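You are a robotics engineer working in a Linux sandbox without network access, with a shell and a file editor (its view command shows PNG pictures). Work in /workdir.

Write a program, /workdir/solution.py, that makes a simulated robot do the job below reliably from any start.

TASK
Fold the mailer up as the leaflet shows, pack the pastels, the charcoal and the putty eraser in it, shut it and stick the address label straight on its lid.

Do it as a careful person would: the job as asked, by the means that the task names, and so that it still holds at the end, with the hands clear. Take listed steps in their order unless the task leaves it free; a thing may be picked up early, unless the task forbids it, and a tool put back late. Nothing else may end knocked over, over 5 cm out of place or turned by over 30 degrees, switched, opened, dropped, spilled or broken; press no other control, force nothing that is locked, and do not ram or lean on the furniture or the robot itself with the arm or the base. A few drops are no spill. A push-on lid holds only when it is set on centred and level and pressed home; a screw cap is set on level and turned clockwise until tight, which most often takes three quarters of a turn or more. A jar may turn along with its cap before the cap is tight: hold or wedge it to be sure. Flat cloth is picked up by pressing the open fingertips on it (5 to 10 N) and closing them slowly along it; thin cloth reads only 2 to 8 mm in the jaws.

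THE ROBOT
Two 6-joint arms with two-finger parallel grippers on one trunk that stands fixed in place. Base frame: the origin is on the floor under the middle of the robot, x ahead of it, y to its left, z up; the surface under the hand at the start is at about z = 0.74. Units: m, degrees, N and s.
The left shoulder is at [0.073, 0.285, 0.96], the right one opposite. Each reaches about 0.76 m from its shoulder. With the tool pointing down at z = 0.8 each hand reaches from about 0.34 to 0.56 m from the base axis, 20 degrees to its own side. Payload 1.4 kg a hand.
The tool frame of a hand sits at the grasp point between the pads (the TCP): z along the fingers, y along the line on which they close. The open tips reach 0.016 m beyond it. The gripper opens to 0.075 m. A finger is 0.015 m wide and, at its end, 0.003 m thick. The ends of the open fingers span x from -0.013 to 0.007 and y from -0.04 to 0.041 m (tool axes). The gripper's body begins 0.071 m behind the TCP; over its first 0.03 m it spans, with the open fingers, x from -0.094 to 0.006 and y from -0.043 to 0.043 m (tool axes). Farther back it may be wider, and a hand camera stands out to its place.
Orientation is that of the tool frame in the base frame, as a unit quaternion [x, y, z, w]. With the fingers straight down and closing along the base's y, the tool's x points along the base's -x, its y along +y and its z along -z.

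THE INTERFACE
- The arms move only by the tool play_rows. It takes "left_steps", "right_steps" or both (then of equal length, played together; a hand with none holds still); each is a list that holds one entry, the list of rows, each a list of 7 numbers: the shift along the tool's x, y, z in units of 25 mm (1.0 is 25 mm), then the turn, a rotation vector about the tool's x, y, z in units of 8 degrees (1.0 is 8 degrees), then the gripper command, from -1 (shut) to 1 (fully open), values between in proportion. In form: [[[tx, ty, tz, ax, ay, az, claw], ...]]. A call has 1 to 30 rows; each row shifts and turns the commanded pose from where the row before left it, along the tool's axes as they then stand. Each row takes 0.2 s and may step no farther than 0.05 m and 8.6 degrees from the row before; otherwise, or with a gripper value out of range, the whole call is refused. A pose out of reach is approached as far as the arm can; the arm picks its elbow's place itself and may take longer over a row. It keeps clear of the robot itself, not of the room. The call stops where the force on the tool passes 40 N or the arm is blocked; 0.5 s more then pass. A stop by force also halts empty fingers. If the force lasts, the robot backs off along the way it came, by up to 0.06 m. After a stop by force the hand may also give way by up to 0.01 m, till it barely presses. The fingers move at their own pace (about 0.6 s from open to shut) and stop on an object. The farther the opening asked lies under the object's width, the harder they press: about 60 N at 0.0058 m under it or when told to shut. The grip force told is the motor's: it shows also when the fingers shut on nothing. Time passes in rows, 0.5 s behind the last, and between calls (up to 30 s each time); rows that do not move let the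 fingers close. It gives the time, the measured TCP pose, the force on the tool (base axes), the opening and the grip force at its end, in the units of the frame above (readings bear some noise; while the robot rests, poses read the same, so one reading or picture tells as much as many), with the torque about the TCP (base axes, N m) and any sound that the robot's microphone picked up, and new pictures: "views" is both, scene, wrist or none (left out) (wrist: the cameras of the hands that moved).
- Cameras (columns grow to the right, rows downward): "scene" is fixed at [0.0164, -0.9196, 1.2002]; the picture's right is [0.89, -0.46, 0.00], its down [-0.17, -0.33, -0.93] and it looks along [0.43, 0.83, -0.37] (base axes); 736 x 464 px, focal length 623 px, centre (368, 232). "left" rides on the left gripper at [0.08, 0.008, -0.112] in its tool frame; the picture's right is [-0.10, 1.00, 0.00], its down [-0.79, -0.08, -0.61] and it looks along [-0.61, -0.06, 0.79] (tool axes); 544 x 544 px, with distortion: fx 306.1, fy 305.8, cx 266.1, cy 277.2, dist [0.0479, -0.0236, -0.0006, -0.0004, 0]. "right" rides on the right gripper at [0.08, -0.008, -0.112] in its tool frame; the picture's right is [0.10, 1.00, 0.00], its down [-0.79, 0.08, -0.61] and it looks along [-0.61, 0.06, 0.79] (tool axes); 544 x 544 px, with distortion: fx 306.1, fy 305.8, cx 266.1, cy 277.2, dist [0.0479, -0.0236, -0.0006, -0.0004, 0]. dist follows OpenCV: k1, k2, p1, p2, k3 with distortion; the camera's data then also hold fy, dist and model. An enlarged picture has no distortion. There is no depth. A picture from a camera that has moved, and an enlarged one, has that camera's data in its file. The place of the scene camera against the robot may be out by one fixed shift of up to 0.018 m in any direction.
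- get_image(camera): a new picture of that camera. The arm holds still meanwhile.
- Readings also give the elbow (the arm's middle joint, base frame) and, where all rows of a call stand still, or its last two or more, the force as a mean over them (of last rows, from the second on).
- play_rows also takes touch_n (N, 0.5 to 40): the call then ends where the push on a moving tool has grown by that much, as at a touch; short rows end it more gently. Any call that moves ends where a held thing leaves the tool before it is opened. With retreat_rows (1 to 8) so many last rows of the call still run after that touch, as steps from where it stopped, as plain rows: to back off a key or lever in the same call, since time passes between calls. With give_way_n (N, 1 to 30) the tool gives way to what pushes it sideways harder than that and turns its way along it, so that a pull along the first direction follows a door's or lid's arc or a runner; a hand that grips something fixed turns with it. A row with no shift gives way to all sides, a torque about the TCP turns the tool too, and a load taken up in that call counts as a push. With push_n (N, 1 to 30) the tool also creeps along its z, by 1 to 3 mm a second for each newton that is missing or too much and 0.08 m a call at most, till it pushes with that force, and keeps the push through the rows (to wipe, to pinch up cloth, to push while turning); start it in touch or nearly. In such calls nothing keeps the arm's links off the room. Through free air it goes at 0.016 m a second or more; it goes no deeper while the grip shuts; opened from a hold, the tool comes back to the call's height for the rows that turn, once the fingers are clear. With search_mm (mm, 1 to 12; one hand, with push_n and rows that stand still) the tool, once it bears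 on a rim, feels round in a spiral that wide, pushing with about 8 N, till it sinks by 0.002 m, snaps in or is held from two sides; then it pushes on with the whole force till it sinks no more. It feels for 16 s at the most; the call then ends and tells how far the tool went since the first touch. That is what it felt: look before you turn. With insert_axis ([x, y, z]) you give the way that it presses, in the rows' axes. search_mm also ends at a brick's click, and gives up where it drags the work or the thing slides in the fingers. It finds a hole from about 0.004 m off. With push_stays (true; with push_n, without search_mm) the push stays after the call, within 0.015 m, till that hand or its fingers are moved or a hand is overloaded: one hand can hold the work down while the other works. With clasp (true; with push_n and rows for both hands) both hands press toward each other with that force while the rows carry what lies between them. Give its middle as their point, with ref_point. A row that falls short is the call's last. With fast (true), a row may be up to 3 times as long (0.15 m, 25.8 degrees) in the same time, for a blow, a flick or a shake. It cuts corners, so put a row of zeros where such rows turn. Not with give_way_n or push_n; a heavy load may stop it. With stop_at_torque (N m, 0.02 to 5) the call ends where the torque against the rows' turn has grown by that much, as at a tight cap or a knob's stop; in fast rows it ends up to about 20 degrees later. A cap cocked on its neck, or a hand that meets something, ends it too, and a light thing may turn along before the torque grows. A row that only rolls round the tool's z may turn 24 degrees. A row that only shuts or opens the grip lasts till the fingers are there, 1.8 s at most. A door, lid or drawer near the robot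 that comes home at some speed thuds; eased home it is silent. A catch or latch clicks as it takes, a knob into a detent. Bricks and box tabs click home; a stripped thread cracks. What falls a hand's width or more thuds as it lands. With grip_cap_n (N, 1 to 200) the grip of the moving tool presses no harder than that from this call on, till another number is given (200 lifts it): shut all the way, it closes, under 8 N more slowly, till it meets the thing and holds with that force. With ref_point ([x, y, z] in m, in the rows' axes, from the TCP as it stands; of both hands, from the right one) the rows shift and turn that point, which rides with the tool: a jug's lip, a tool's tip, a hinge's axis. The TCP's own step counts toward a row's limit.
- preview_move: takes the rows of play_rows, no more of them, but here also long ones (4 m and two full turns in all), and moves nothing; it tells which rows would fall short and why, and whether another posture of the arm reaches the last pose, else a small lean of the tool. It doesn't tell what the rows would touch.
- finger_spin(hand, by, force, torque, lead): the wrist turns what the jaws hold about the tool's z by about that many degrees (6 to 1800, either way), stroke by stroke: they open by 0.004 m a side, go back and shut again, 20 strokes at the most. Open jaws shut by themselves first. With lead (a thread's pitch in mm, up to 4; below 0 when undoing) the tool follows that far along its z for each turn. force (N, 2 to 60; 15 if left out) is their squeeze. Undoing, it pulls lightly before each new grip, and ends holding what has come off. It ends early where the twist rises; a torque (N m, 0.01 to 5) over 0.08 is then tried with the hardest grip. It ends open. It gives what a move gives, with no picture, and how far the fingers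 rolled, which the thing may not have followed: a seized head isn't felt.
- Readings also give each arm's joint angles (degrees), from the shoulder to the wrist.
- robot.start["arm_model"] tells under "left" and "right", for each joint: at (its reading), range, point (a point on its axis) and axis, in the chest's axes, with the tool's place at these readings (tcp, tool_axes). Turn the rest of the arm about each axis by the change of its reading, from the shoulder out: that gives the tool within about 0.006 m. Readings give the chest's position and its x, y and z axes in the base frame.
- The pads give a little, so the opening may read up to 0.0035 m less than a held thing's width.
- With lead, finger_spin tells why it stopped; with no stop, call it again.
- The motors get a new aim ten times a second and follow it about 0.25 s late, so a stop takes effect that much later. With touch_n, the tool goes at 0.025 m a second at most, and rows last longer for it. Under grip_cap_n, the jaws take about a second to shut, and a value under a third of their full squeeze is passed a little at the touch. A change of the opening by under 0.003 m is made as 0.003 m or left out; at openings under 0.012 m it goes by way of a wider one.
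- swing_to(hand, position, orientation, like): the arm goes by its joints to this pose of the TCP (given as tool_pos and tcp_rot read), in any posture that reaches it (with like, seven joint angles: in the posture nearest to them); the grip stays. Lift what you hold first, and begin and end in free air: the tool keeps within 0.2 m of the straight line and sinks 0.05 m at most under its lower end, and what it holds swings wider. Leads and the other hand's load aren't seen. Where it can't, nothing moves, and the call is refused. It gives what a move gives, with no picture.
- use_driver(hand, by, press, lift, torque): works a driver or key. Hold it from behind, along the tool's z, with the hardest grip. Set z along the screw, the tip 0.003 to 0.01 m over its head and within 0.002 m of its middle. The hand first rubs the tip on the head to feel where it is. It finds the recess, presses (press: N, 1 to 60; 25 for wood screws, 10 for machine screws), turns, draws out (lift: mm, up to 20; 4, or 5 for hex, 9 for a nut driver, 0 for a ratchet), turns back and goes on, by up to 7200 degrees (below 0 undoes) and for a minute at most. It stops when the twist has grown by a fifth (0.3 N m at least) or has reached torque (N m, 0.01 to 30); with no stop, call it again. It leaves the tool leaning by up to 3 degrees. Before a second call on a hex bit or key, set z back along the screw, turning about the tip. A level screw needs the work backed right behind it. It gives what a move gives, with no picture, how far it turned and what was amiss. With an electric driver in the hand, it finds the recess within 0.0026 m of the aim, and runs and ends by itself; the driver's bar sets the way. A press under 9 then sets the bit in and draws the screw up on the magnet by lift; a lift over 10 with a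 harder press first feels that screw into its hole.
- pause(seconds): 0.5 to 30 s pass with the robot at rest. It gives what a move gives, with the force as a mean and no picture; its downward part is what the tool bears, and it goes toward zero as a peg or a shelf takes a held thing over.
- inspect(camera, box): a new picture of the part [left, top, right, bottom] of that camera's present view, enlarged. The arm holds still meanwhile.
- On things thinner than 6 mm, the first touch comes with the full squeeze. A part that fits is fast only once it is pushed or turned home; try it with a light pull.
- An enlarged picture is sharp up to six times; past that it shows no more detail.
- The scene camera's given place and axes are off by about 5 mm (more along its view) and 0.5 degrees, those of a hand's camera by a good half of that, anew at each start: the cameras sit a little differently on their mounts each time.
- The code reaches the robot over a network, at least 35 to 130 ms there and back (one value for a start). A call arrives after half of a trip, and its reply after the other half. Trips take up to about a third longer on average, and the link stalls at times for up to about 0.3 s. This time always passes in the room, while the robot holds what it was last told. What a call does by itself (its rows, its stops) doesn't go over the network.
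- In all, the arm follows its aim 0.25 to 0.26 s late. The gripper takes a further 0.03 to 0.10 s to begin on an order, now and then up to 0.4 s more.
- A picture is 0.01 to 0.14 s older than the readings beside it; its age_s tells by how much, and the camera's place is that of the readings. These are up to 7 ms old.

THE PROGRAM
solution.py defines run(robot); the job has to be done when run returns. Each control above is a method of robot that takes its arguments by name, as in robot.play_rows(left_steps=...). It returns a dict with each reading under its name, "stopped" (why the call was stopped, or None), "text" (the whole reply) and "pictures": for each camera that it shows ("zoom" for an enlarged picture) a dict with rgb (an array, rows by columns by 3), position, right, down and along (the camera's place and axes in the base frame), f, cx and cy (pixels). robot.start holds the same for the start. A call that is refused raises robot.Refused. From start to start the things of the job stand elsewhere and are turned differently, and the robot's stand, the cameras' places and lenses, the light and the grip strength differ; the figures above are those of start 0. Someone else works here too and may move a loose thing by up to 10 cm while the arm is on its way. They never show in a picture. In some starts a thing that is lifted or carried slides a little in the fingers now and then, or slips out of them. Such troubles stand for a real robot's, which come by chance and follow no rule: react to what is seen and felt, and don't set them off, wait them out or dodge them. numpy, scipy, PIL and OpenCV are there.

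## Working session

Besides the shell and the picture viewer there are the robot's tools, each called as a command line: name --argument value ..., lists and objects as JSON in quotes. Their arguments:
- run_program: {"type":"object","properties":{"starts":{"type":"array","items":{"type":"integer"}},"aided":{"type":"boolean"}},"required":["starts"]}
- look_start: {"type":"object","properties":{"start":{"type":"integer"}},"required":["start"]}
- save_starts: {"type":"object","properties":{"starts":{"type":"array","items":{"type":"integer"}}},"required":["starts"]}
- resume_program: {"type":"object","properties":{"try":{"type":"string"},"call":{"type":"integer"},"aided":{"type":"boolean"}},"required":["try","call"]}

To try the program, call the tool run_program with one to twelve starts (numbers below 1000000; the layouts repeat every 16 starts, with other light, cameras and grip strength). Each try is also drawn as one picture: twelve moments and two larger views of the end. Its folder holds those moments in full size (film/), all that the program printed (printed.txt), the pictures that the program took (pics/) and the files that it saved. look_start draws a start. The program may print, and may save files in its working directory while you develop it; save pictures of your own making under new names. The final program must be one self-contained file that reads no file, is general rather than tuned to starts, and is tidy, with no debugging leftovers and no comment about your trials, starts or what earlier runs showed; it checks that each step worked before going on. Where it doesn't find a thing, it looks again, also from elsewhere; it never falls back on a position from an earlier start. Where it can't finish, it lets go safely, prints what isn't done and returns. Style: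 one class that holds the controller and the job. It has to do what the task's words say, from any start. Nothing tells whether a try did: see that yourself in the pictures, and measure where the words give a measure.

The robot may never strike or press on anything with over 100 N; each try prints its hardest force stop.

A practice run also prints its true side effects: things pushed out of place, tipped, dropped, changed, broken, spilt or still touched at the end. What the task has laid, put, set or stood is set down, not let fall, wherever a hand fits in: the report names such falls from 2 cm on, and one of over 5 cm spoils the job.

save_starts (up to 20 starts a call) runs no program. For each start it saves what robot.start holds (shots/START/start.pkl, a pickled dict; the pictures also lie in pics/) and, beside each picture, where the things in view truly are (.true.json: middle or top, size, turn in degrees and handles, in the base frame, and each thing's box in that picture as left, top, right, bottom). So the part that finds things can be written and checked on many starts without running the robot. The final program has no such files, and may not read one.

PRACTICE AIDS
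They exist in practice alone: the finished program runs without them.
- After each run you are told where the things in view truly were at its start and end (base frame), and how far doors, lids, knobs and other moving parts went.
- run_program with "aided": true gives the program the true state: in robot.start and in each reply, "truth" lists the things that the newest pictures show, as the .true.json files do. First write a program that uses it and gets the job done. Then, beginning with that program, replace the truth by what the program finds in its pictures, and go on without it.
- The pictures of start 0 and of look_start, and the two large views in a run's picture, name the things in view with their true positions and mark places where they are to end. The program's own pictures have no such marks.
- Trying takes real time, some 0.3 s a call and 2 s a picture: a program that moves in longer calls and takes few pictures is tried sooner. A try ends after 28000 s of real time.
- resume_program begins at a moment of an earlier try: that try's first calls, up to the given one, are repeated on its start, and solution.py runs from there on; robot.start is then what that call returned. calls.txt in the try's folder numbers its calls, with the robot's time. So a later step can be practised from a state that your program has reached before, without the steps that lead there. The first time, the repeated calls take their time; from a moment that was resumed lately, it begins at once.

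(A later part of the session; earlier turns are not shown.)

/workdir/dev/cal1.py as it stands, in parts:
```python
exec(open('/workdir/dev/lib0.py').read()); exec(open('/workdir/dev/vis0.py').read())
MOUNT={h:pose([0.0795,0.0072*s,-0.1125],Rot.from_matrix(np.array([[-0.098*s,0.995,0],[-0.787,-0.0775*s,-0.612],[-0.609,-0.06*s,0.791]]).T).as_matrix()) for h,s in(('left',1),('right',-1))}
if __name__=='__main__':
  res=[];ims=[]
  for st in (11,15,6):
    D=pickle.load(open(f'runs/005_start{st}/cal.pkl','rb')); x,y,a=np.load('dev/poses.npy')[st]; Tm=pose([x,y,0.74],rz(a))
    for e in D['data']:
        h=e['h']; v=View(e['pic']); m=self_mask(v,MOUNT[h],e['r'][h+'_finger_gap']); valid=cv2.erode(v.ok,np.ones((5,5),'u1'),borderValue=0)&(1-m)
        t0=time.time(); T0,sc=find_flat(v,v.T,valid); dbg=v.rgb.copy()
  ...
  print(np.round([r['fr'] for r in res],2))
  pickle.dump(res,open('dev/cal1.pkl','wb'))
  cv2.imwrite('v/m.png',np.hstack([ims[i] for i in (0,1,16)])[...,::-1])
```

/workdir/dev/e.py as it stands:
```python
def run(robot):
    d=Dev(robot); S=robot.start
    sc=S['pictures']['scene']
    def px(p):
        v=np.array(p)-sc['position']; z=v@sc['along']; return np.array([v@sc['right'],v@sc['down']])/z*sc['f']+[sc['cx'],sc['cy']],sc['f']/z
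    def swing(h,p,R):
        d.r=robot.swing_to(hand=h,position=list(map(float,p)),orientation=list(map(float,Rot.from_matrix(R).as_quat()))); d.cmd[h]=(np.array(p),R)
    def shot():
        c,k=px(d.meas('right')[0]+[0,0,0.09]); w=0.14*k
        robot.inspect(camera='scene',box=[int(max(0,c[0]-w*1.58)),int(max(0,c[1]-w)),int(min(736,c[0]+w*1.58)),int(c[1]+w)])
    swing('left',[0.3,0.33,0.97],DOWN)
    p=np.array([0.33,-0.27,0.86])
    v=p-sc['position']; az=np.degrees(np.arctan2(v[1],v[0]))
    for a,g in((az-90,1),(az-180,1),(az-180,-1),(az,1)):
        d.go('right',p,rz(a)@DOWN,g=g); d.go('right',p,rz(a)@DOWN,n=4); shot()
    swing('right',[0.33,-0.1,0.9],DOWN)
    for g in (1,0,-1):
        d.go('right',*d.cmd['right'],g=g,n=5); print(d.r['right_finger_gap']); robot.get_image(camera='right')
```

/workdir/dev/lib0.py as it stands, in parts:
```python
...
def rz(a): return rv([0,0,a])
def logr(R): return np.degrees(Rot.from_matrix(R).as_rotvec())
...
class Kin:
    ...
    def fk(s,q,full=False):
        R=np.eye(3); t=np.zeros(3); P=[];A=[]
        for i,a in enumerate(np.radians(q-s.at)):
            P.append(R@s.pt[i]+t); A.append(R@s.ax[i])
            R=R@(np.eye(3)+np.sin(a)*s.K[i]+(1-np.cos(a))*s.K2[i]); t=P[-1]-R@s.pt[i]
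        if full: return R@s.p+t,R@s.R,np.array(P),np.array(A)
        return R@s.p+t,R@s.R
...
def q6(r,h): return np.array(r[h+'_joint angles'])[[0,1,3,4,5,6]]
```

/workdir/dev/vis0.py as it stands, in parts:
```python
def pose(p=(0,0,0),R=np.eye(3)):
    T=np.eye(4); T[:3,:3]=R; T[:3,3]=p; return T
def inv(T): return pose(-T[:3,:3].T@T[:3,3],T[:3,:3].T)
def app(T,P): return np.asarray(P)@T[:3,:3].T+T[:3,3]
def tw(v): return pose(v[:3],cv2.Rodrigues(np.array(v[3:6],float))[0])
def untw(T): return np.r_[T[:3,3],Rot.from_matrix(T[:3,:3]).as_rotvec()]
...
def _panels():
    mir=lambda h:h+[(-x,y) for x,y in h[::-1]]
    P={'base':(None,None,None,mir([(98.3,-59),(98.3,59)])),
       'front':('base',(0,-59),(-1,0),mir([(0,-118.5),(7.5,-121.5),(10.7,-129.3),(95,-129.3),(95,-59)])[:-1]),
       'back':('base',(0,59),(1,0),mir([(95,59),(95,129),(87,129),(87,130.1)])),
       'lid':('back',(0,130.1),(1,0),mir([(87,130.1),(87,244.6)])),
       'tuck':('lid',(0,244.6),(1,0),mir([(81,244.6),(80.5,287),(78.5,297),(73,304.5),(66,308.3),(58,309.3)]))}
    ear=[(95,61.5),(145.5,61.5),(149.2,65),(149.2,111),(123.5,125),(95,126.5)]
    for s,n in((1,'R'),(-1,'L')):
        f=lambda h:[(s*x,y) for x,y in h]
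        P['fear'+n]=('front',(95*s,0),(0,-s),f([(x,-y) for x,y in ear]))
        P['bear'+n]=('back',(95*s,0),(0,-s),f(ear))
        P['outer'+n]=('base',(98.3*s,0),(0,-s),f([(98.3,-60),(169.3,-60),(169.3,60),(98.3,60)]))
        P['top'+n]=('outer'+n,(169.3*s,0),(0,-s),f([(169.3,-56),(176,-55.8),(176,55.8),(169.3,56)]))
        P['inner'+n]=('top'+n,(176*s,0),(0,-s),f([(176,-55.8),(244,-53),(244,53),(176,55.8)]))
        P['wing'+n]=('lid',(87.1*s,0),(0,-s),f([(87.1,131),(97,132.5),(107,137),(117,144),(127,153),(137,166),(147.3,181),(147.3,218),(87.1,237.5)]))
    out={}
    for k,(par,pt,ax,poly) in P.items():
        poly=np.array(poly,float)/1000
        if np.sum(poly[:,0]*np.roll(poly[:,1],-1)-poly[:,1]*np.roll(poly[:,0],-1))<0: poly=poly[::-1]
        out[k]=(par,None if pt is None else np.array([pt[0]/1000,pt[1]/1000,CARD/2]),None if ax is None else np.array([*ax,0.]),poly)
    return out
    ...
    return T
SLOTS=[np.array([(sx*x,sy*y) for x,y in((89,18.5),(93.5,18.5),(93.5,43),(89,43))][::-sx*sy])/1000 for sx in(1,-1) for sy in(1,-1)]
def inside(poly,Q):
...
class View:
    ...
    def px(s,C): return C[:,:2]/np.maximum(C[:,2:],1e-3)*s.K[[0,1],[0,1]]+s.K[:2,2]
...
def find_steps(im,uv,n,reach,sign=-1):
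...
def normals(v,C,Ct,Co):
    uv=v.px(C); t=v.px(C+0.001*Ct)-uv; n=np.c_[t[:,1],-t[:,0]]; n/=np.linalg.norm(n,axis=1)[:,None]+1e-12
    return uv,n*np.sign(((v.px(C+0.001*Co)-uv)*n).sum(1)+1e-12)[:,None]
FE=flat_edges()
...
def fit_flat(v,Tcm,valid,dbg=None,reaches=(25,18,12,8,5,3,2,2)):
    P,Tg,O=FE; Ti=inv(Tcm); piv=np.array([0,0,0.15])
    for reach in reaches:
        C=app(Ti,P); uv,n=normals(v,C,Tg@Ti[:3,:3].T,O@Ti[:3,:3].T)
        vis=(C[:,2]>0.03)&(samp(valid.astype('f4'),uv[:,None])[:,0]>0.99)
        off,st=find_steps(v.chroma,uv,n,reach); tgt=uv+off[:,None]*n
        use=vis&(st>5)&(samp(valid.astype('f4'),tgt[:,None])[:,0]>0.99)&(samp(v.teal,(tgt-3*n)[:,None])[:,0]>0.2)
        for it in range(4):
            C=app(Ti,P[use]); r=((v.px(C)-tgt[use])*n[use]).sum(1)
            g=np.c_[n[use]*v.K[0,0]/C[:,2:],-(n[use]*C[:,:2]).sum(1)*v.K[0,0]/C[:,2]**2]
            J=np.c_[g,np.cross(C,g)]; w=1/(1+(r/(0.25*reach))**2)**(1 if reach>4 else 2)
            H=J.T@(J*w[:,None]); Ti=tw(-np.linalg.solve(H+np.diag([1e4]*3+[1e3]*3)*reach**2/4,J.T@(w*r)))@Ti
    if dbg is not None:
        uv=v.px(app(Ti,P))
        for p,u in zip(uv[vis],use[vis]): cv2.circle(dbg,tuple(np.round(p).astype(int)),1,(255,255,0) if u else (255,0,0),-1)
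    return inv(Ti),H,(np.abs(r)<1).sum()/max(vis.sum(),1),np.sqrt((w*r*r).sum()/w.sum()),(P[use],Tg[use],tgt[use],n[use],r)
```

View /workdir/v/m.png

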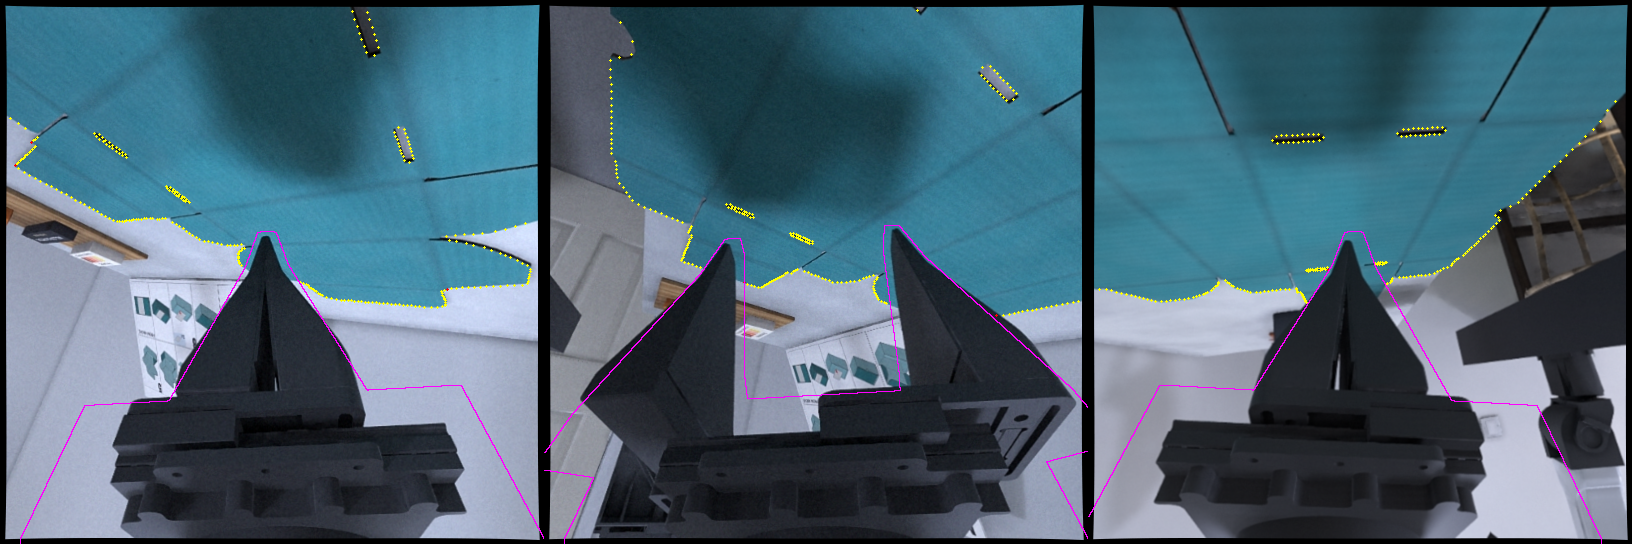

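```bash
cd /workdir; cat > dev/cal2.py <<'E'
exec(open('/workdir/dev/cal1.py').read().split("if __name__")[0])
from scipy.optimize import least_squares
res=pickle.load(open('dev/cal1.pkl','rb'))
def grav(K,q):
    p,R,P,A=K.fk(q,True)
    cs=[((P[1]+P[2])/2,1.3,1),((P[2]+P[3])/2,0.9,2),((P[3]+P[4])/2,0.46,3),(P[5],0.4,4),(p+R@[-0.04,0,-0.10],0.7,5)]
    return np.array([sum(m*-9.81*np.cross(A[j],c-P[j])[2] for c,m,l in cs if l>=j) for j in range(6)])
if __name__=='__main__':
  for st in (11,15,6):
    S=pickle.load(open(f'runs/005_start{st}/cal.pkl','rb'))['start']; x,y,a=np.load('dev/poses.npy')[st]; Tm=pose([x,y,0.74],rz(a))
    for h in('left','right'):
        K=Kin(S['arm_model'][h],np.array([0,0,0.96])); E=[r for r in res if r['st']==st and r['h']==h]
        for e in E:
            e['Tr']=e['Tc']@inv(MOUNT[h]); e['q']=q6(e['r'],h); e['tau']=grav(K,e['q']); e['dir']=np.sign(e['qc']-e['qprev']); e['T0']=pose(*K.fk(e['q']))
        def resid(z,full=False):
            out=[]
            for e in E:
                dq=z[:6]+z[6:12]*e['tau']+z[12:18]*e['dir']
                T=tw(np.r_[z[24:27]/1000,np.radians(z[27:30])])@e['Tr']@inv(e['T0'])@pose(*K.fk(e['q']+dq))@tw(np.r_[z[18:21]/1000,np.radians(z[21:24])])
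                Tt=Tm@e['Tcm']@inv(MOUNT[h])
                out.append(np.r_[(T[:3,3]-Tt[:3,3])*1000,logr(T[:3,:3]@Tt[:3,:3].T)])
            return np.array(out)
        for name,pr in (('off',[3]*6+[1e-4]*12),('off+sag',[3]*6+[.5]*6+[1e-4]*6),('off+sag+lash',[3]*6+[.5]*6+[.5]*6)):
            pr=np.array(pr+[2.5]*3+[.3]*3+[1e-3]*6)
            z=least_squares(lambda z:np.r_[(resid(z*pr)/[.5,.5,.5,.15,.15,.15]).ravel(),z],np.zeros(30)).x*pr
            print(st,h,name,'rms',np.round(np.sqrt((resid(z)**2).mean(0)),2))
        print('    off',np.round(z[:6],1),'sag',np.round(z[6:12],2),'lash',np.round(z[12:18],2),'mnt',np.round(z[18:24],1))
        if st==11:
            print('   track err*dir',np.round(np.mean([(e['q']-e['qc'])*e['dir'] for e in E],0),2),'sd',np.round(np.std([(e['q']-e['qc'])*e['dir'] for e in E],0),2),'mean',np.round(np.mean([(e['q']-e['qc']) for e in E],0),2),'first',np.round(np.mean([(e['q1']-e['qc'])*e['dir'] for e in E],0),2))
            print('   fk vs read',np.round(np.abs([untw(inv(e['Tr'])@e['T0']) for e in E]).max(0)*np.repeat([1000,57.3],3),2), 'tau',np.round(np.mean([e['tau'] for e in E],0),1))
E
python3 dev/cal2.py
```

```text
11 left off rms [1.82 1.16 1.53 0.24 0.18 0.19]
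11 left off+sag rms [1.16 0.95 0.61 0.31 0.26 0.21]
11 left off+sag+lash rms [1.09 0.93 0.64 0.3  0.27 0.22]
    off [-0.1 -3.1  2.7 -3.5 -1.2  4.5] sag [-0.    0.16  0.1   0.01  1.64  0.05] lash [ 0.01 -0.06 -0.07 -0.05  0.02  0.01] mnt [-3.4 -0.6  4.3 -0.1  0.  -0. ]
   track err*dir [-0.04 -0.2  -0.16 -0.38 -0.47 -0.58] sd [0.11 0.21 0.35 0.36 0.17 0.22] mean [-0.01 -0.19  0.29 -0.29  0.16  0.09] first [-0.07 -0.23 -0.19 -1.07 -0.94 -1.53]
   fk vs read [0.42 0.63 0.66 0.1  0.11 0.18] tau [0.  8.5 4.7 0.2 0.  0. ]
11 right off rms [1.22 0.69 0.97 0.13 0.15 0.21]
11 right off+sag rms [1.   0.73 0.86 0.13 0.15 0.21]
11 right off+sag+lash rms [0.8  0.54 0.72 0.13 0.14 0.19]
    off [-0.4  1.3 -1.4  0.3  0.6 -1.6] sag [ 0.   -0.04  0.29  0.3   0.02 -0.07] lash [-0.13 -0.05  0.08  0.06 -0.07 -0.13] mnt [-0.7  2.9  2.3  0.3 -0.  -0. ]
   track err*dir [-0.   -0.17 -0.09 -0.31 -0.44 -0.54] sd [0.08 0.26 0.28 0.2  0.12 0.13] mean [-0.06 -0.07  0.18 -0.07 -0.08  0.11] first [-0.07 -0.24 -0.25 -1.25 -0.96 -1.45]
   fk vs read [0.72 0.81 0.98 0.11 0.12 0.11] tau [ 0.   9.7  4.9  0.3 -0.   0. ]
15 left off rms [1.57 1.65 1.6  0.23 0.37 0.34]
15 left off+sag rms [0.98 1.37 0.8  0.35 0.16 0.31]
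15 left off+sag+lash rms [0.72 0.84 0.78 0.33 0.19 0.26]
    off [-1.5  2.9 -4.3  2.5 -0.5 -0.8] sag [ 0.   -0.13  0.58  0.53 -0.62  0.01] lash [-0.19 -0.06 -0.07  0.06  0.09 -0.04] mnt [-0.9  2.3  2.9 -0.4 -0.3 -0. ]
15 right off rms [1.4  0.77 0.91 0.15 0.18 0.14]
15 right off+sag rms [1.01 0.71 0.69 0.13 0.2  0.14]
15 right off+sag+lash rms [0.89 0.54 0.63 0.12 0.18 0.13]
    off [ 0.1  1.4 -2.9  0.7  2.3  1.4] sag [-0.   -0.04  0.5   0.32 -0.32 -0.06] lash [-0.11 -0.04  0.07  0.05 -0.09 -0.03] mnt [-2.4  0.7  0.5  0.2 -0.   0. ]
6 left off rms [1.18 1.37 1.26 0.14 0.28 0.19]
6 left off+sag rms [0.84 1.02 0.56 0.25 0.11 0.18]
6 left off+sag+lash rms [0.66 0.6  0.56 0.24 0.11 0.17]
    off [-1.2  2.1 -2.4  1.2 -0.4 -1.5] sag [ 0.   -0.08  0.38  0.41 -0.49  0.  ] lash [-0.14 -0.05 -0.    0.09  0.02 -0.01] mnt [-4.   1.9 -1.6  0.1 -0.3 -0. ]
6 right off rms [1.17 0.68 0.59 0.13 0.12 0.23]
6 right off+sag rms [0.83 0.65 0.6  0.13 0.13 0.23]
6 right off+sag+lash rms [0.51 0.49 0.57 0.13 0.15 0.17]
    off [-0.1  0.3 -1.5 -0.7  0.6  1. ] sag [ 0.    0.    0.44  0.2  -0.13 -0.01] lash [-0.11 -0.01  0.01  0.02 -0.17 -0.08] mnt [-0.1 -1.8  3.3 -0.  -0.3  0. ]
```

```bash
cd /workdir; cat > dev/cal3.py <<'E'
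exec(open('/workdir/dev/cal1.py').read().split("if __name__")[0])
import scipy.sparse as sp, scipy.sparse.linalg as spl
res=pickle.load(open('dev/cal1.pkl','rb'))
P,Tg,O=FE
key=lambda p:(round(abs(p[0]),5),round(p[1],5))
ks={}; 
for p in P: ks.setdefault(key(p),len(ks))
Om={(round(p[0],5),round(p[1],5)):o for p,o in zip(P,O)}
N=len(ks); rows=[];b=[]
A=np.zeros((N+6*len(res)+1,)*2); g=np.zeros(len(A))
for i,e in enumerate(res):
    Pp,T_,tgt,n,r=e['ob']; Ti=inv(e['Tcm']); C=app(Ti,Pp); f=e['K'][0,0]
    gg=np.c_[n*f/C[:,2:],-(n*C[:,:2]).sum(1)*f/C[:,2]**2]; J=np.c_[gg,np.cross(C,gg)]
    o=np.array([Om[(round(p[0],5),round(p[1],5))] for p in Pp])@Ti[:3,:3].T
    for k in np.where(np.abs(r)<1.5)[0]:
        idx=np.r_[ks[key(Pp[k])],N+6*i+np.arange(6),len(A)-1]; j=np.r_[gg[k]@o[k],J[k],1]
        A[np.ix_(idx,idx)]+=np.outer(j,j); g[idx]-=j*r[k]
A[np.arange(N),np.arange(N)]+=(0.3/0.002)**2
z=np.linalg.solve(A,g); print('px bias',z[-1])
cur=None
for k,i in ks.items():
    o=Om.get(k,Om.get((-k[0],k[1]))); d=(round(abs(o[0]),2),round(o[1],2))
    if d!=cur: print('\n',np.round(np.array(k)*1000,1),d,end=': '); cur=d
    print('%.1f'%(z[i]*1000),end=' ')
E
python3 dev/cal3.py | sed 's/np.float64//g'
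```

```text
px bias -0.293326824084607

 [   3.8 -120. ] ((0.37), (-0.93)): -0.7 
 [   9.1 -125.4] ((0.93), (-0.38)): -0.5 
 [  14.3 -129.3] ((0.0), (-1.0)): -0.2 -0.2 -0.2 -0.2 -0.2 -0.2 -0.2 -0.2 -0.2 -0.2 -0.2 -0.2 -0.2 -0.3 -0.3 -0.3 
 [ 87. 241.] ((1.0), (-0.0)): 0.5 
 [ 83.5 244.6] ((0.0), (1.0)): -0.5 
 [ 81.  248.1] ((1.0), (0.01)): 1.2 1.3 1.4 1.4 1.5 1.6 1.6 1.6 
 [ 79.9 290. ] ((0.98), (0.2)): 1.4 1.3 
 [ 75.8 300.8] ((0.81), (0.59)): 0.6 
 [ 69.5 306.4] ((0.48), (0.88)): -0.2 
 [ 62.  308.8] ((0.12), (0.99)): -0.6 
 [ 54.5 309.3] ((0.0), (1.0)): -0.7 -0.7 -0.7 -0.7 -0.6 -0.6 -0.6 -0.6 -0.7 -0.7 -0.7 -0.7 
 [  98.6 -126.3] ((0.05), (-1.0)): 0.5 0.5 0.4 0.3 0.2 
 [ 126.8 -123.2] ((0.48), (-0.88)): 0.4 0.3 0.2 0.2 0.2 
 [ 149.2 -107.6] ((1.0), (-0.0)): -0.1 -0.1 -0.1 -0.1 -0.1 -0.1 -0.1 -0.1 -0.1 -0.2 -0.1 -0.1 -0.1 -0.1 -0.1 -0.1 -0.1 -0.1 
 [145.9 112.8] ((0.48), (0.88)): 0.7 0.7 0.8 0.8 0.9 
 [119.8 125.2] ((0.05), (1.0)): 0.8 0.9 1.0 1.0 1.1 
 [151. -60.] ((0.0), (-1.0)): 0.0 0.0 0.0 0.0 
 [169.3 -56.5] ((1.0), (-0.0)): -0.1 -0.0 
 [165.8  60. ] ((0.0), (1.0)): 0.5 0.5 0.5 0.5 
 [172.6 -55.9] ((0.03), (-1.0)): -0.1 
 [172.6  55.9] ((0.03), (1.0)): 0.4 
 [179.5 -55.6] ((0.04), (-1.0)): -0.0 -0.0 -0.0 -0.0 -0.0 -0.0 -0.1 -0.1 -0.1 -0.1 -0.1 -0.1 -0.1 
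 [244.  -49.5] ((1.0), (-0.0)): -0.3 0.0 1.3 1.0 0.9 1.0 0.6 -0.1 -0.0 -0.0 -0.0 -0.0 -0.0 -0.1 0.7 1.0 1.0 1.0 1.4 0.0 -0.0 
 [240.5  53.2] ((0.04), (1.0)): 0.3 0.4 0.4 0.4 0.5 0.5 0.5 0.5 0.5 0.5 0.4 0.4 0.4 
 [100.  133.8] ((0.41), (-0.91)): -1.0 -0.7 
 [109.9 139. ] ((0.57), (-0.82)): -0.3 -0.2 
 [119.9 146.6] ((0.67), (-0.74)): -0.0 -0.0 
 [129.1 155.7] ((0.79), (-0.61)): 0.2 0.4 0.7 
 [139.1 169. ] ((0.82), (-0.57)): 1.0 1.0 1.0 
 [147.3 184.5] ((1.0), (-0.0)): 0.9 0.9 1.0 1.0 1.0 1.0 0.7 
 [143.9 219.1] ((0.31), (0.95)): -1.7 -1.6 -1.4 -1.3 -1.1 -0.9 -0.8 -0.6 -0.5 -0.5 -0.4 -0.3 
 [91.2 43. ] ((0.0), (-1.0)): -0.3 
 [93.5 40.8] ((1.0), (-0.0)): 0.1 0.1 0.1 0.1 0.1 0.1 0.1 0.1 0.1 
 [91.2 18.5] ((0.0), (1.0)): 0.5 
 [89.  20.8] ((1.0), (-0.0)): -0.0 -0.0 -0.0 -0.0 -0.0 -0.0 -0.0 -0.0 -0.0 
 [ 91.2 -18.5] ((0.0), (-1.0)): -0.0 
 [ 93.5 -20.8] ((1.0), (-0.0)): 0.2 0.1 0.1 0.1 0.1 0.1 0.1 0.1 0.1 
 [ 91.2 -43. ] ((0.0), (1.0)): 0.3 
 [ 89.  -40.8] ((1.0), (-0.0)): -0.0 -0.0 -0.0 -0.0 -0.0 -0.0 -0.0 -0.0 -0.0 
```

```bash
cd /workdir; python3 - <<'E'
s=open('dev/vis0.py').read()
for a,b in [("(0,-118.5),(7.5,-121.5),(10.7,-129.3)","(0,-118),(8,-121.3),(11.2,-129.3)"),
("[(87,130.1),(87,244.6)]","[(87.3,130.1),(87.3,244.3)]"),
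("[(81,244.6),(80.5,287),(78.5,297),(73,304.5),(66,308.3),(58,309.3)]","[(82.2,244.3),(82.1,287),(79.6,297.2),(73.2,304.4),(66,307.7),(58,308.4)]"),
("(0,244.6)","(0,244.3)"),
("(149.2,65),(149.2,111),(123.5,125),(95,126.5)","(149.1,65),(149.1,111.6),(123.5,125.6),(95,127.3)"),
("(98.3,-60),(169.3,-60),(169.3,60),(98.3,60)","(98.3,-60.2),(169.3,-60.2),(169.3,60.2),(98.3,60.2)"),
("(169.3,-56),(176,-55.8),(176,55.8),(169.3,56)","(169.3,-56.2),(176,-56),(176,56),(169.3,56.2)"),
("(176,-55.8),(244,-53),(244,53),(176,55.8)","(176,-56),(244,-53.2),(244,-42),(245,-41),(245,-21),(244,-20),(244,20),(245,21),(245,41),(244,42),(244,53.2),(176,56)"),
("(87.1,131),(97,132.5),(107,137),(117,144),(127,153),(137,166),(147.3,181),(147.3,218),(87.1,237.5)","(87.1,131.5),(97,133.5),(107,137.3),(117,143.8),(127,152.6),(137.8,165.2),(148.2,180.2),(148.2,215.7),(87.1,237)"),
("((89,18.5),(93.5,18.5),(93.5,43),(89,43))","((89,18.7),(93.6,18.7),(93.6,42.9),(89,42.9))"),
("tgt=uv+off[:,None]*n","tgt=uv+(off[:,None]+0.3)*n")]:
    assert a in s,a; s=s.replace(a,b)
open('dev/vis0.py','w').write(s)
s=open('dev/cal2.py').read()
s=s.replace("('off',[3]*6+[1e-4]*12),","").replace("[.5]*6+[.5]*6))","[.5]*6+[.5]*6),('+base',[3]*6+[.5]*6+[.5]*6))").replace("+[1e-3]*6)","+([2]*3+[.3]*3 if 'base' in name else [1e-3]*6))").replace("np.round(z[18:24],1)","np.round(z[18:30],1)").replace("if st==11:","if 0:")
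open('dev/cal2.py','w').write(s)
E
python3 dev/cal1.py | tail -3; python3 dev/cal3.py | head -1;  python3 dev/cal2.py
```

```text
[0.99 1.   0.99 1.   1.   1.   1.   0.97 1.   0.99 1.   0.99 0.99 1.   1.   1.   0.93 0.91 0.98 0.99 0.99 1.   0.99 0.98 1.   1.   1.   1.   1.   1.   0.99
 1.   0.99 1.   1.   1.   0.96 1.   0.98 1.   0.99 0.98 0.99 0.95 0.98 0.97 0.99 0.96 0.94 0.95 0.98 0.99 0.99 0.98 0.99 1.   0.92 1.   0.96 0.98 0.97 0.95
 0.98 0.98 0.98 1.   0.98 0.86 0.99 0.97 0.99 1.   1.   1.   1.   1.   0.99 1.   0.98 0.99 0.99 0.99 0.99 1.  ]
px bias -0.07045351316369508
11 left off+sag rms [0.95 0.87 0.51 0.26 0.24 0.18]
11 left off+sag+lash rms [0.91 0.87 0.5  0.24 0.23 0.19]
11 left +base rms [0.35 0.28 0.24 0.08 0.06 0.11]
    off [-0.4  0.7 -0.9 -2.8 -1.5  4.1] sag [0.   0.   0.27 0.39 0.8  0.  ] lash [-0.12 -0.04 -0.03  0.02 -0.03 -0.07] mnt [-3.8 -0.1  4.8 -0.1  0.1 -0.  -0.9  2.6  0.7 -0.1 -0.5  0.2]
11 right off+sag rms [0.76 0.75 0.92 0.13 0.13 0.2 ]
11 right off+sag+lash rms [0.55 0.54 0.8  0.12 0.12 0.18]
11 right +base rms [0.39 0.47 0.53 0.08 0.1  0.13]
    off [-0.8  0.8 -1.   0.5  0.3 -1.4] sag [ 0.   -0.02  0.24  0.36  0.29 -0.05] lash [-0.12 -0.04  0.05  0.03 -0.06 -0.09] mnt [-0.3  2.5  2.5  0.2 -0.1 -0.   4.9 -4.  -3.3 -0.2 -0.4  0.5]
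15 left off+sag rms [0.85 1.36 0.86 0.32 0.15 0.27]
15 left off+sag+lash rms [0.61 0.78 0.8  0.32 0.15 0.25]
15 left +base rms [0.35 0.33 0.47 0.09 0.08 0.19]
    off [-1.   0.6 -1.4  2.1 -0.6  0.3] sag [ 0.   -0.02  0.32  0.35 -0.13 -0.  ] lash [-0.12 -0.07 -0.07 -0.    0.02  0.  ] mnt [-1.1  1.8  2.4 -0.4 -0.1 -0.   6.3  5.7 -2.5  0.2  0.  -0.6]
15 right off+sag rms [0.74 0.64 0.76 0.15 0.12 0.2 ]
15 right off+sag+lash rms [0.69 0.52 0.6  0.13 0.1  0.17]
15 right +base rms [0.55 0.38 0.43 0.07 0.08 0.12]
    off [-0.2  0.7 -1.8  0.8  2.   1.5] sag [-0.   -0.01  0.38  0.36  0.16 -0.04] lash [-0.07 -0.06  0.03  0.03 -0.06 -0.07] mnt [-2.1  0.5  1.1  0.1 -0.1  0.   4.6 -3.3 -2.3 -0.2 -0.3  0.5]
6 left off+sag rms [0.69 1.05 0.6  0.29 0.14 0.25]
6 left off+sag+lash rms [0.54 0.58 0.5  0.29 0.15 0.23]
6 left +base rms [0.36 0.31 0.23 0.1  0.1  0.18]
    off [-1.   0.5 -0.7  1.2 -0.6 -0.8] sag [-0.   -0.    0.25  0.4   0.23  0.  ] lash [-0.13 -0.09 -0.05  0.02 -0.02 -0.01] mnt [-4.2  1.7 -0.9  0.  -0.2 -0.   5.2  4.6 -1.8  0.2 -0.1 -0.5]
6 right off+sag rms [0.63 0.66 0.48 0.09 0.11 0.17]
6 right off+sag+lash rms [0.41 0.47 0.4  0.1  0.08 0.11]
6 right +base rms [0.38 0.45 0.32 0.09 0.07 0.09]
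    off [-0.3  0.3 -1.3 -0.4  0.4  1. ] sag [ 0.    0.    0.33  0.42  0.05 -0.02] lash [-0.1  -0.04 -0.04 -0.04 -0.16 -0.08] mnt [-0.1 -2.3  3.8 -0.  -0.2  0.   2.1 -1.3 -1.4 -0.  -0.2  0.2]
```

```bash
cd /workdir; cat > dev/cal4.py <<'E'
exec(open('/workdir/dev/cal1.py').read().split("if __name__")[0])
from scipy.optimize import least_squares
ims=[]
for s in range(16):
    S=pickle.load(open(f'shots/{s}/start.pkl','rb'))
    for h in('left','right'): ims.append(((s,h),View(S['pictures'][h]),S[h+'_finger_gap']))
for st in (11,15,6):
    D=pickle.load(open(f'runs/005_start{st}/cal.pkl','rb'))['data']
    for e in D[:6]+D[14:20]: ims.append(((st,e['h']),View(e['pic']),e['r'][e['h']+'_finger_gap']))
ks=sorted({i[0] for i in ims})
# outer: x0,y0 at z=.012 ; x1,y1 at z=-.008 ; x2,y2 at z=-.02; x3,y3 at z=-.05; tip x,z ; inner x at z=.008, z=-.025
z=np.r_[[5,2.6,5,5.9,5,9,5,18,5,15.8,-9,-36],np.zeros(6*len(ks))].astype(float)
def model(m,gap):
    seg=[((m[0],m[1],12),(m[2],m[3],-8),(0,1,0),6),((m[4],m[5],-20),(m[6],m[7],-50),(0,1,0),6),((m[8],0.9,m[9]),(m[8],1.1,m[9]),(0,0,1),3)]
    if gap>0.05: seg.append(((m[10],0,8),(m[11],0,-25),(-1,0,0),6))
    P=[];T=[];O=[]
    for s in(1,-1):
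        for a,b,o,n in seg:
            a=np.array(a)/1000;b=np.array(b)/1000
            for u in np.linspace(0,1,n): P.append((a+u*(b-a)+[0,gap/2,0])*[1,s,1]); T.append((b-a)/np.linalg.norm(b-a)*[1,s,1]); O.append(np.array(o)*[1,s,1])
    return np.array(P),np.array(T),np.array(O,float)
def Tinv(z,k): d=z[12+6*ks.index(k):][:6]; return inv(MOUNT[k[1]]@tw(np.r_[d[:3]/1000,np.radians(d[3:])]))
for reach in (12,6,3,2):
    obs=[]
    for k,v,gap in ims:
        P,T,O=model(z,gap); Ti=Tinv(z,k); uv,n=normals(v,app(Ti,P),T@Ti[:3,:3].T,O@Ti[:3,:3].T)
        off,st=find_steps(v.grey,uv,n,reach,1); obs.append((uv+off[:,None]*n,n,st>10))
    def f(z):
        r=[]
        for (k,v,gap),(t,n,u) in zip(ims,obs):
            r.append((((v.px(app(Tinv(z,k),model(z,gap)[0]))-t)*n).sum(1)*u)/0.3)
        return np.concatenate(r+[(z[12:].reshape(-1,6)/[2.5,2.5,2.5,.3,.3,.3]).ravel()])
    import scipy.sparse as sp
    Sp=sp.lil_matrix((len(f(z)),len(z))); i=0
    for (k,v,gap),o in zip(ims,obs):
        n=len(o[0]); Sp[i:i+n,:12]=1; j=12+6*ks.index(k); Sp[i:i+n,j:j+6]=1; i+=n
    Sp[i:,12:]=sp.eye(len(z)-12)
    s=least_squares(f,z,jac_sparsity=Sp,loss='cauchy',f_scale=reach,max_nfev=15); z=s.x
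    print(reach,np.round(z[:12],2),np.median(np.abs(s.fun[:i]))*0.3)
M=z[12:].reshape(-1,6); print(np.round(M.mean(0),2),np.round(M.std(0),2))
for k in ks:
    if k[0] in(11,15,6): print(k,np.round(untw(inv(Tinv(z,k))@inv(MOUNT[k[1]]))*np.repeat([1000,57.3],3),1))
E
python3 dev/cal4.py
```

```text
12 [  5.69   2.58   5.81   6.01   5.85   9.65   6.6   20.69   3.97  15.28  -9.13 -35.73] 0.6593246530352991
6 [  6.29   1.95   6.46   5.4    6.06   9.33   7.    20.81   3.97  15.19  -9.26 -35.58] 0.6137703450248075
3 [  6.49   1.58   6.78   5.21   6.14   9.1    7.07  20.7    3.95  15.16  -9.35 -35.49] 0.43740286171450277
2 [  6.6    1.42   6.92   5.09   6.23   8.98   7.08  20.67   3.97  15.17  -9.46 -35.42] 0.30518236868499066
[ 0.06  0.12  0.11 -0.2   0.11  0.01] [0.28 0.33 0.31 0.54 0.49 0.17]
(6, 'left') [-4.   1.9 -2.3 -0.7 -1.5 -0.1]
(6, 'right') [ 0.4 -2.7  0.7  0.7  0.2  0.4]
(11, 'left') [-2.2  0.6  0.1 -0.  -0.5 -0.6]
(11, 'right') [ 0.6  2.9  0.3 -0.7  0.2 -0.6]
(15, 'left') [-0.5  2.   0.1 -0.5 -0.1 -0.3]
(15, 'right') [-2.1  0.8 -1.  -0.1 -0.7 -0.2]
```

```bash
cd /workdir; python3 - <<'E'
s=open('dev/cal4.py').read()
a=s.index("    import scipy.sparse"); b=s.index("M=z[12:]")
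s=s[:a]+'''    own=np.concatenate([np.full(len(o[0]),ks.index(k)) for (k,_,_),o in zip(ims,obs)]+[np.repeat(np.arange(len(ks)),6)]); i=len(own)-6*len(ks)
    for it in range(6):
        r=f(z); J=np.zeros((len(r),len(z)))
        for j in range(12): d=np.zeros(len(z)); d[j]=1e-3; J[:,j]=(f(z+d)-r)/1e-3
        for j in range(6): d=np.zeros(len(z)); d[12+j::6]=1e-3; J[np.arange(len(r)),12+6*own+j]=(f(z+d)-r)/1e-3
        w=1/(1+(r/reach)**2); w[i:]=1
        z=z-np.linalg.solve(J.T@(J*w[:,None])+1e-2*np.eye(len(z)),J.T@(w*r))
    print(reach,np.round(z[:12],2),np.median(np.abs(r[:i]))*0.3)
R=np.array([((v.px(app(Tinv(z,k),model(z,gap)[0]))-t)*n).sum(1) for (k,v,gap),(t,n,u) in zip(ims,obs) if gap>0.05]); print(np.round(np.median(R,0),1))
'''+s[b:]
s=s.replace("(12,6,3,2)","(12,8,5,3,2,2)")
open('dev/cal4.py','w').write(s)
E
python3 dev/cal4.py
```

```text
12 [  8.14   1.28   8.03   4.93   7.92   8.27   8.3   20.12  12.34   2.06 -10.63 -33.29] 0.13946029533917126
8 [  8.49   0.77   8.35   4.89   8.85   7.34   8.86  19.94   8.3    6.47 -10.5  -33.1 ] 0.2579949347644455
5 [  8.26   1.02   8.23   4.82   8.66   7.37   8.67  19.96   5.61  13.67 -10.46 -33.04] 0.13490653771277583
3 [  8.07   1.29   8.13   4.91   8.42   7.71   8.45  20.23  10.04   6.87 -10.83 -33.45] 0.085653683952056
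2 [  8.13   1.04   8.22   4.74   8.56   7.29   8.59  19.84   8.9    7.58 -10.39 -32.78] 0.12094451620403102
2 [  8.21   1.15   8.15   4.81   8.49   7.45   8.51  19.99   9.68   7.   -10.49 -33.08] 0.08323123003462046
[ 2.2 -0.1 -0.1 -0.  -0.   0.  -0.  -0.   0.   0.   0.   0.  -0.   0.1  0.2  0.3 -0.2 -0.3 -0.1  0.   0.2  2.  -0.  -0.   0.   0.   0.1 -0.   0.   0.   0.
  0.   0.  -0.1  0.1  0.2  0.5 -0.2 -0.3 -0.1  0.   0.2]
[ 0.27 -0.1   0.01  0.    0.05  0.03] [1.68 1.58 2.99 0.15 0.24 0.2 ]
(6, 'left') [-3.   1.8 -2.2 -0.  -0.1 -0.1]
(6, 'right') [ 0.8 -2.7  1.4  0.1 -0.3 -0.3]
(11, 'left') [-2.8  0.1  2.9 -0.2  0.  -0.1]
(11, 'right') [ 1.6  3.1 -0.   0.1 -0.1  0.2]
(15, 'left') [ 0.4  2.  -0.1 -0.4 -0.1 -0.2]
(15, 'right') [-1.1  0.8 -1.4  0.2 -0.1  0.2]
```

```bash
cd /workdir; python3 - <<'E'
s=open('dev/cal4.py').read()
s=s.replace("(m[0],m[1],12)","(m[0],m[1],8)").replace("[5,2.6,5,5.9,5,9,5,18,5,15.8,-9,-36]","[7,2.6,7,5.2,7,8,7,20,4.5,15.5,-10,-33]").replace("(12,8,5,3,2,2)","(10,6,3,2,2)")
s=s.replace("z=z-np.linalg.solve(J.T@(J*w[:,None])+1e-2*np.eye(len(z)),J.T@(w*r))","pw=np.zeros(len(z)); pw[[0,2,4,6,9]]=1e4; pm=np.zeros(len(z)); pm[[0,2,4,6,9]]=[7,7,7,7,15.5]\n        z=z-np.linalg.solve(J.T@(J*w[:,None])+np.diag(pw+1e-2),J.T@(w*r)+pw*(z-pm))")
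open('dev/cal4.py','w').write(s)
E
python3 dev/cal4.py
```

```text
10 [  6.99   1.82   6.99   4.67   7.01   7.39   7.01  19.79   2.89  15.5  -11.19 -34.22] 0.1233860576409729
6 [  7.     2.08   6.99   4.94   7.01   8.08   7.01  20.52   4.13  15.5  -12.37 -35.46] 0.10876719296459106
3 [  7.     2.23   6.99   5.03   7.01   8.36   7.01  20.79   4.55  15.5  -13.04 -35.61] 0.09271935665486201
2 [  7.     2.17   6.99   4.97   7.01   8.23   7.01  20.66   4.38  15.5  -13.01 -35.3 ] 0.08695051815793746
2 [  7.     2.13   6.99   4.94   7.01   8.15   7.01  20.59   4.24  15.5  -12.88 -35.22] 0.08648536440022163
[ 0.   0.   0.   0.   0.   0.  -0.  -0.  -0.1 -0.  -0.1  0.2  0.1  0.1  0.   0.3 -0.2 -0.2 -0.1  0.   0.2 -0.   0.   0.   0.   0.   0.1 -0.  -0.  -0.  -0.
 -0.   0.1  0.1  0.1 -0.   0.4 -0.1 -0.2 -0.1  0.   0.2]
[0.25 0.57 1.77 0.19 0.06 0.03] [1.57 1.51 2.98 0.14 0.16 0.13]
(6, 'left') [-4.3  1.8 -1.1  0.  -0.1 -0.1]
(6, 'right') [-0.5 -2.7  2.9  0.   0.  -0.3]
(11, 'left') [-4.   0.1  4.2 -0.1  0.2 -0. ]
(11, 'right') [0.3 3.1 1.4 0.1 0.2 0.2]
(15, 'left') [-0.9  2.   1.3 -0.4  0.1 -0.2]
(15, 'right') [-2.4  0.8 -0.1  0.2  0.1  0.2]
```

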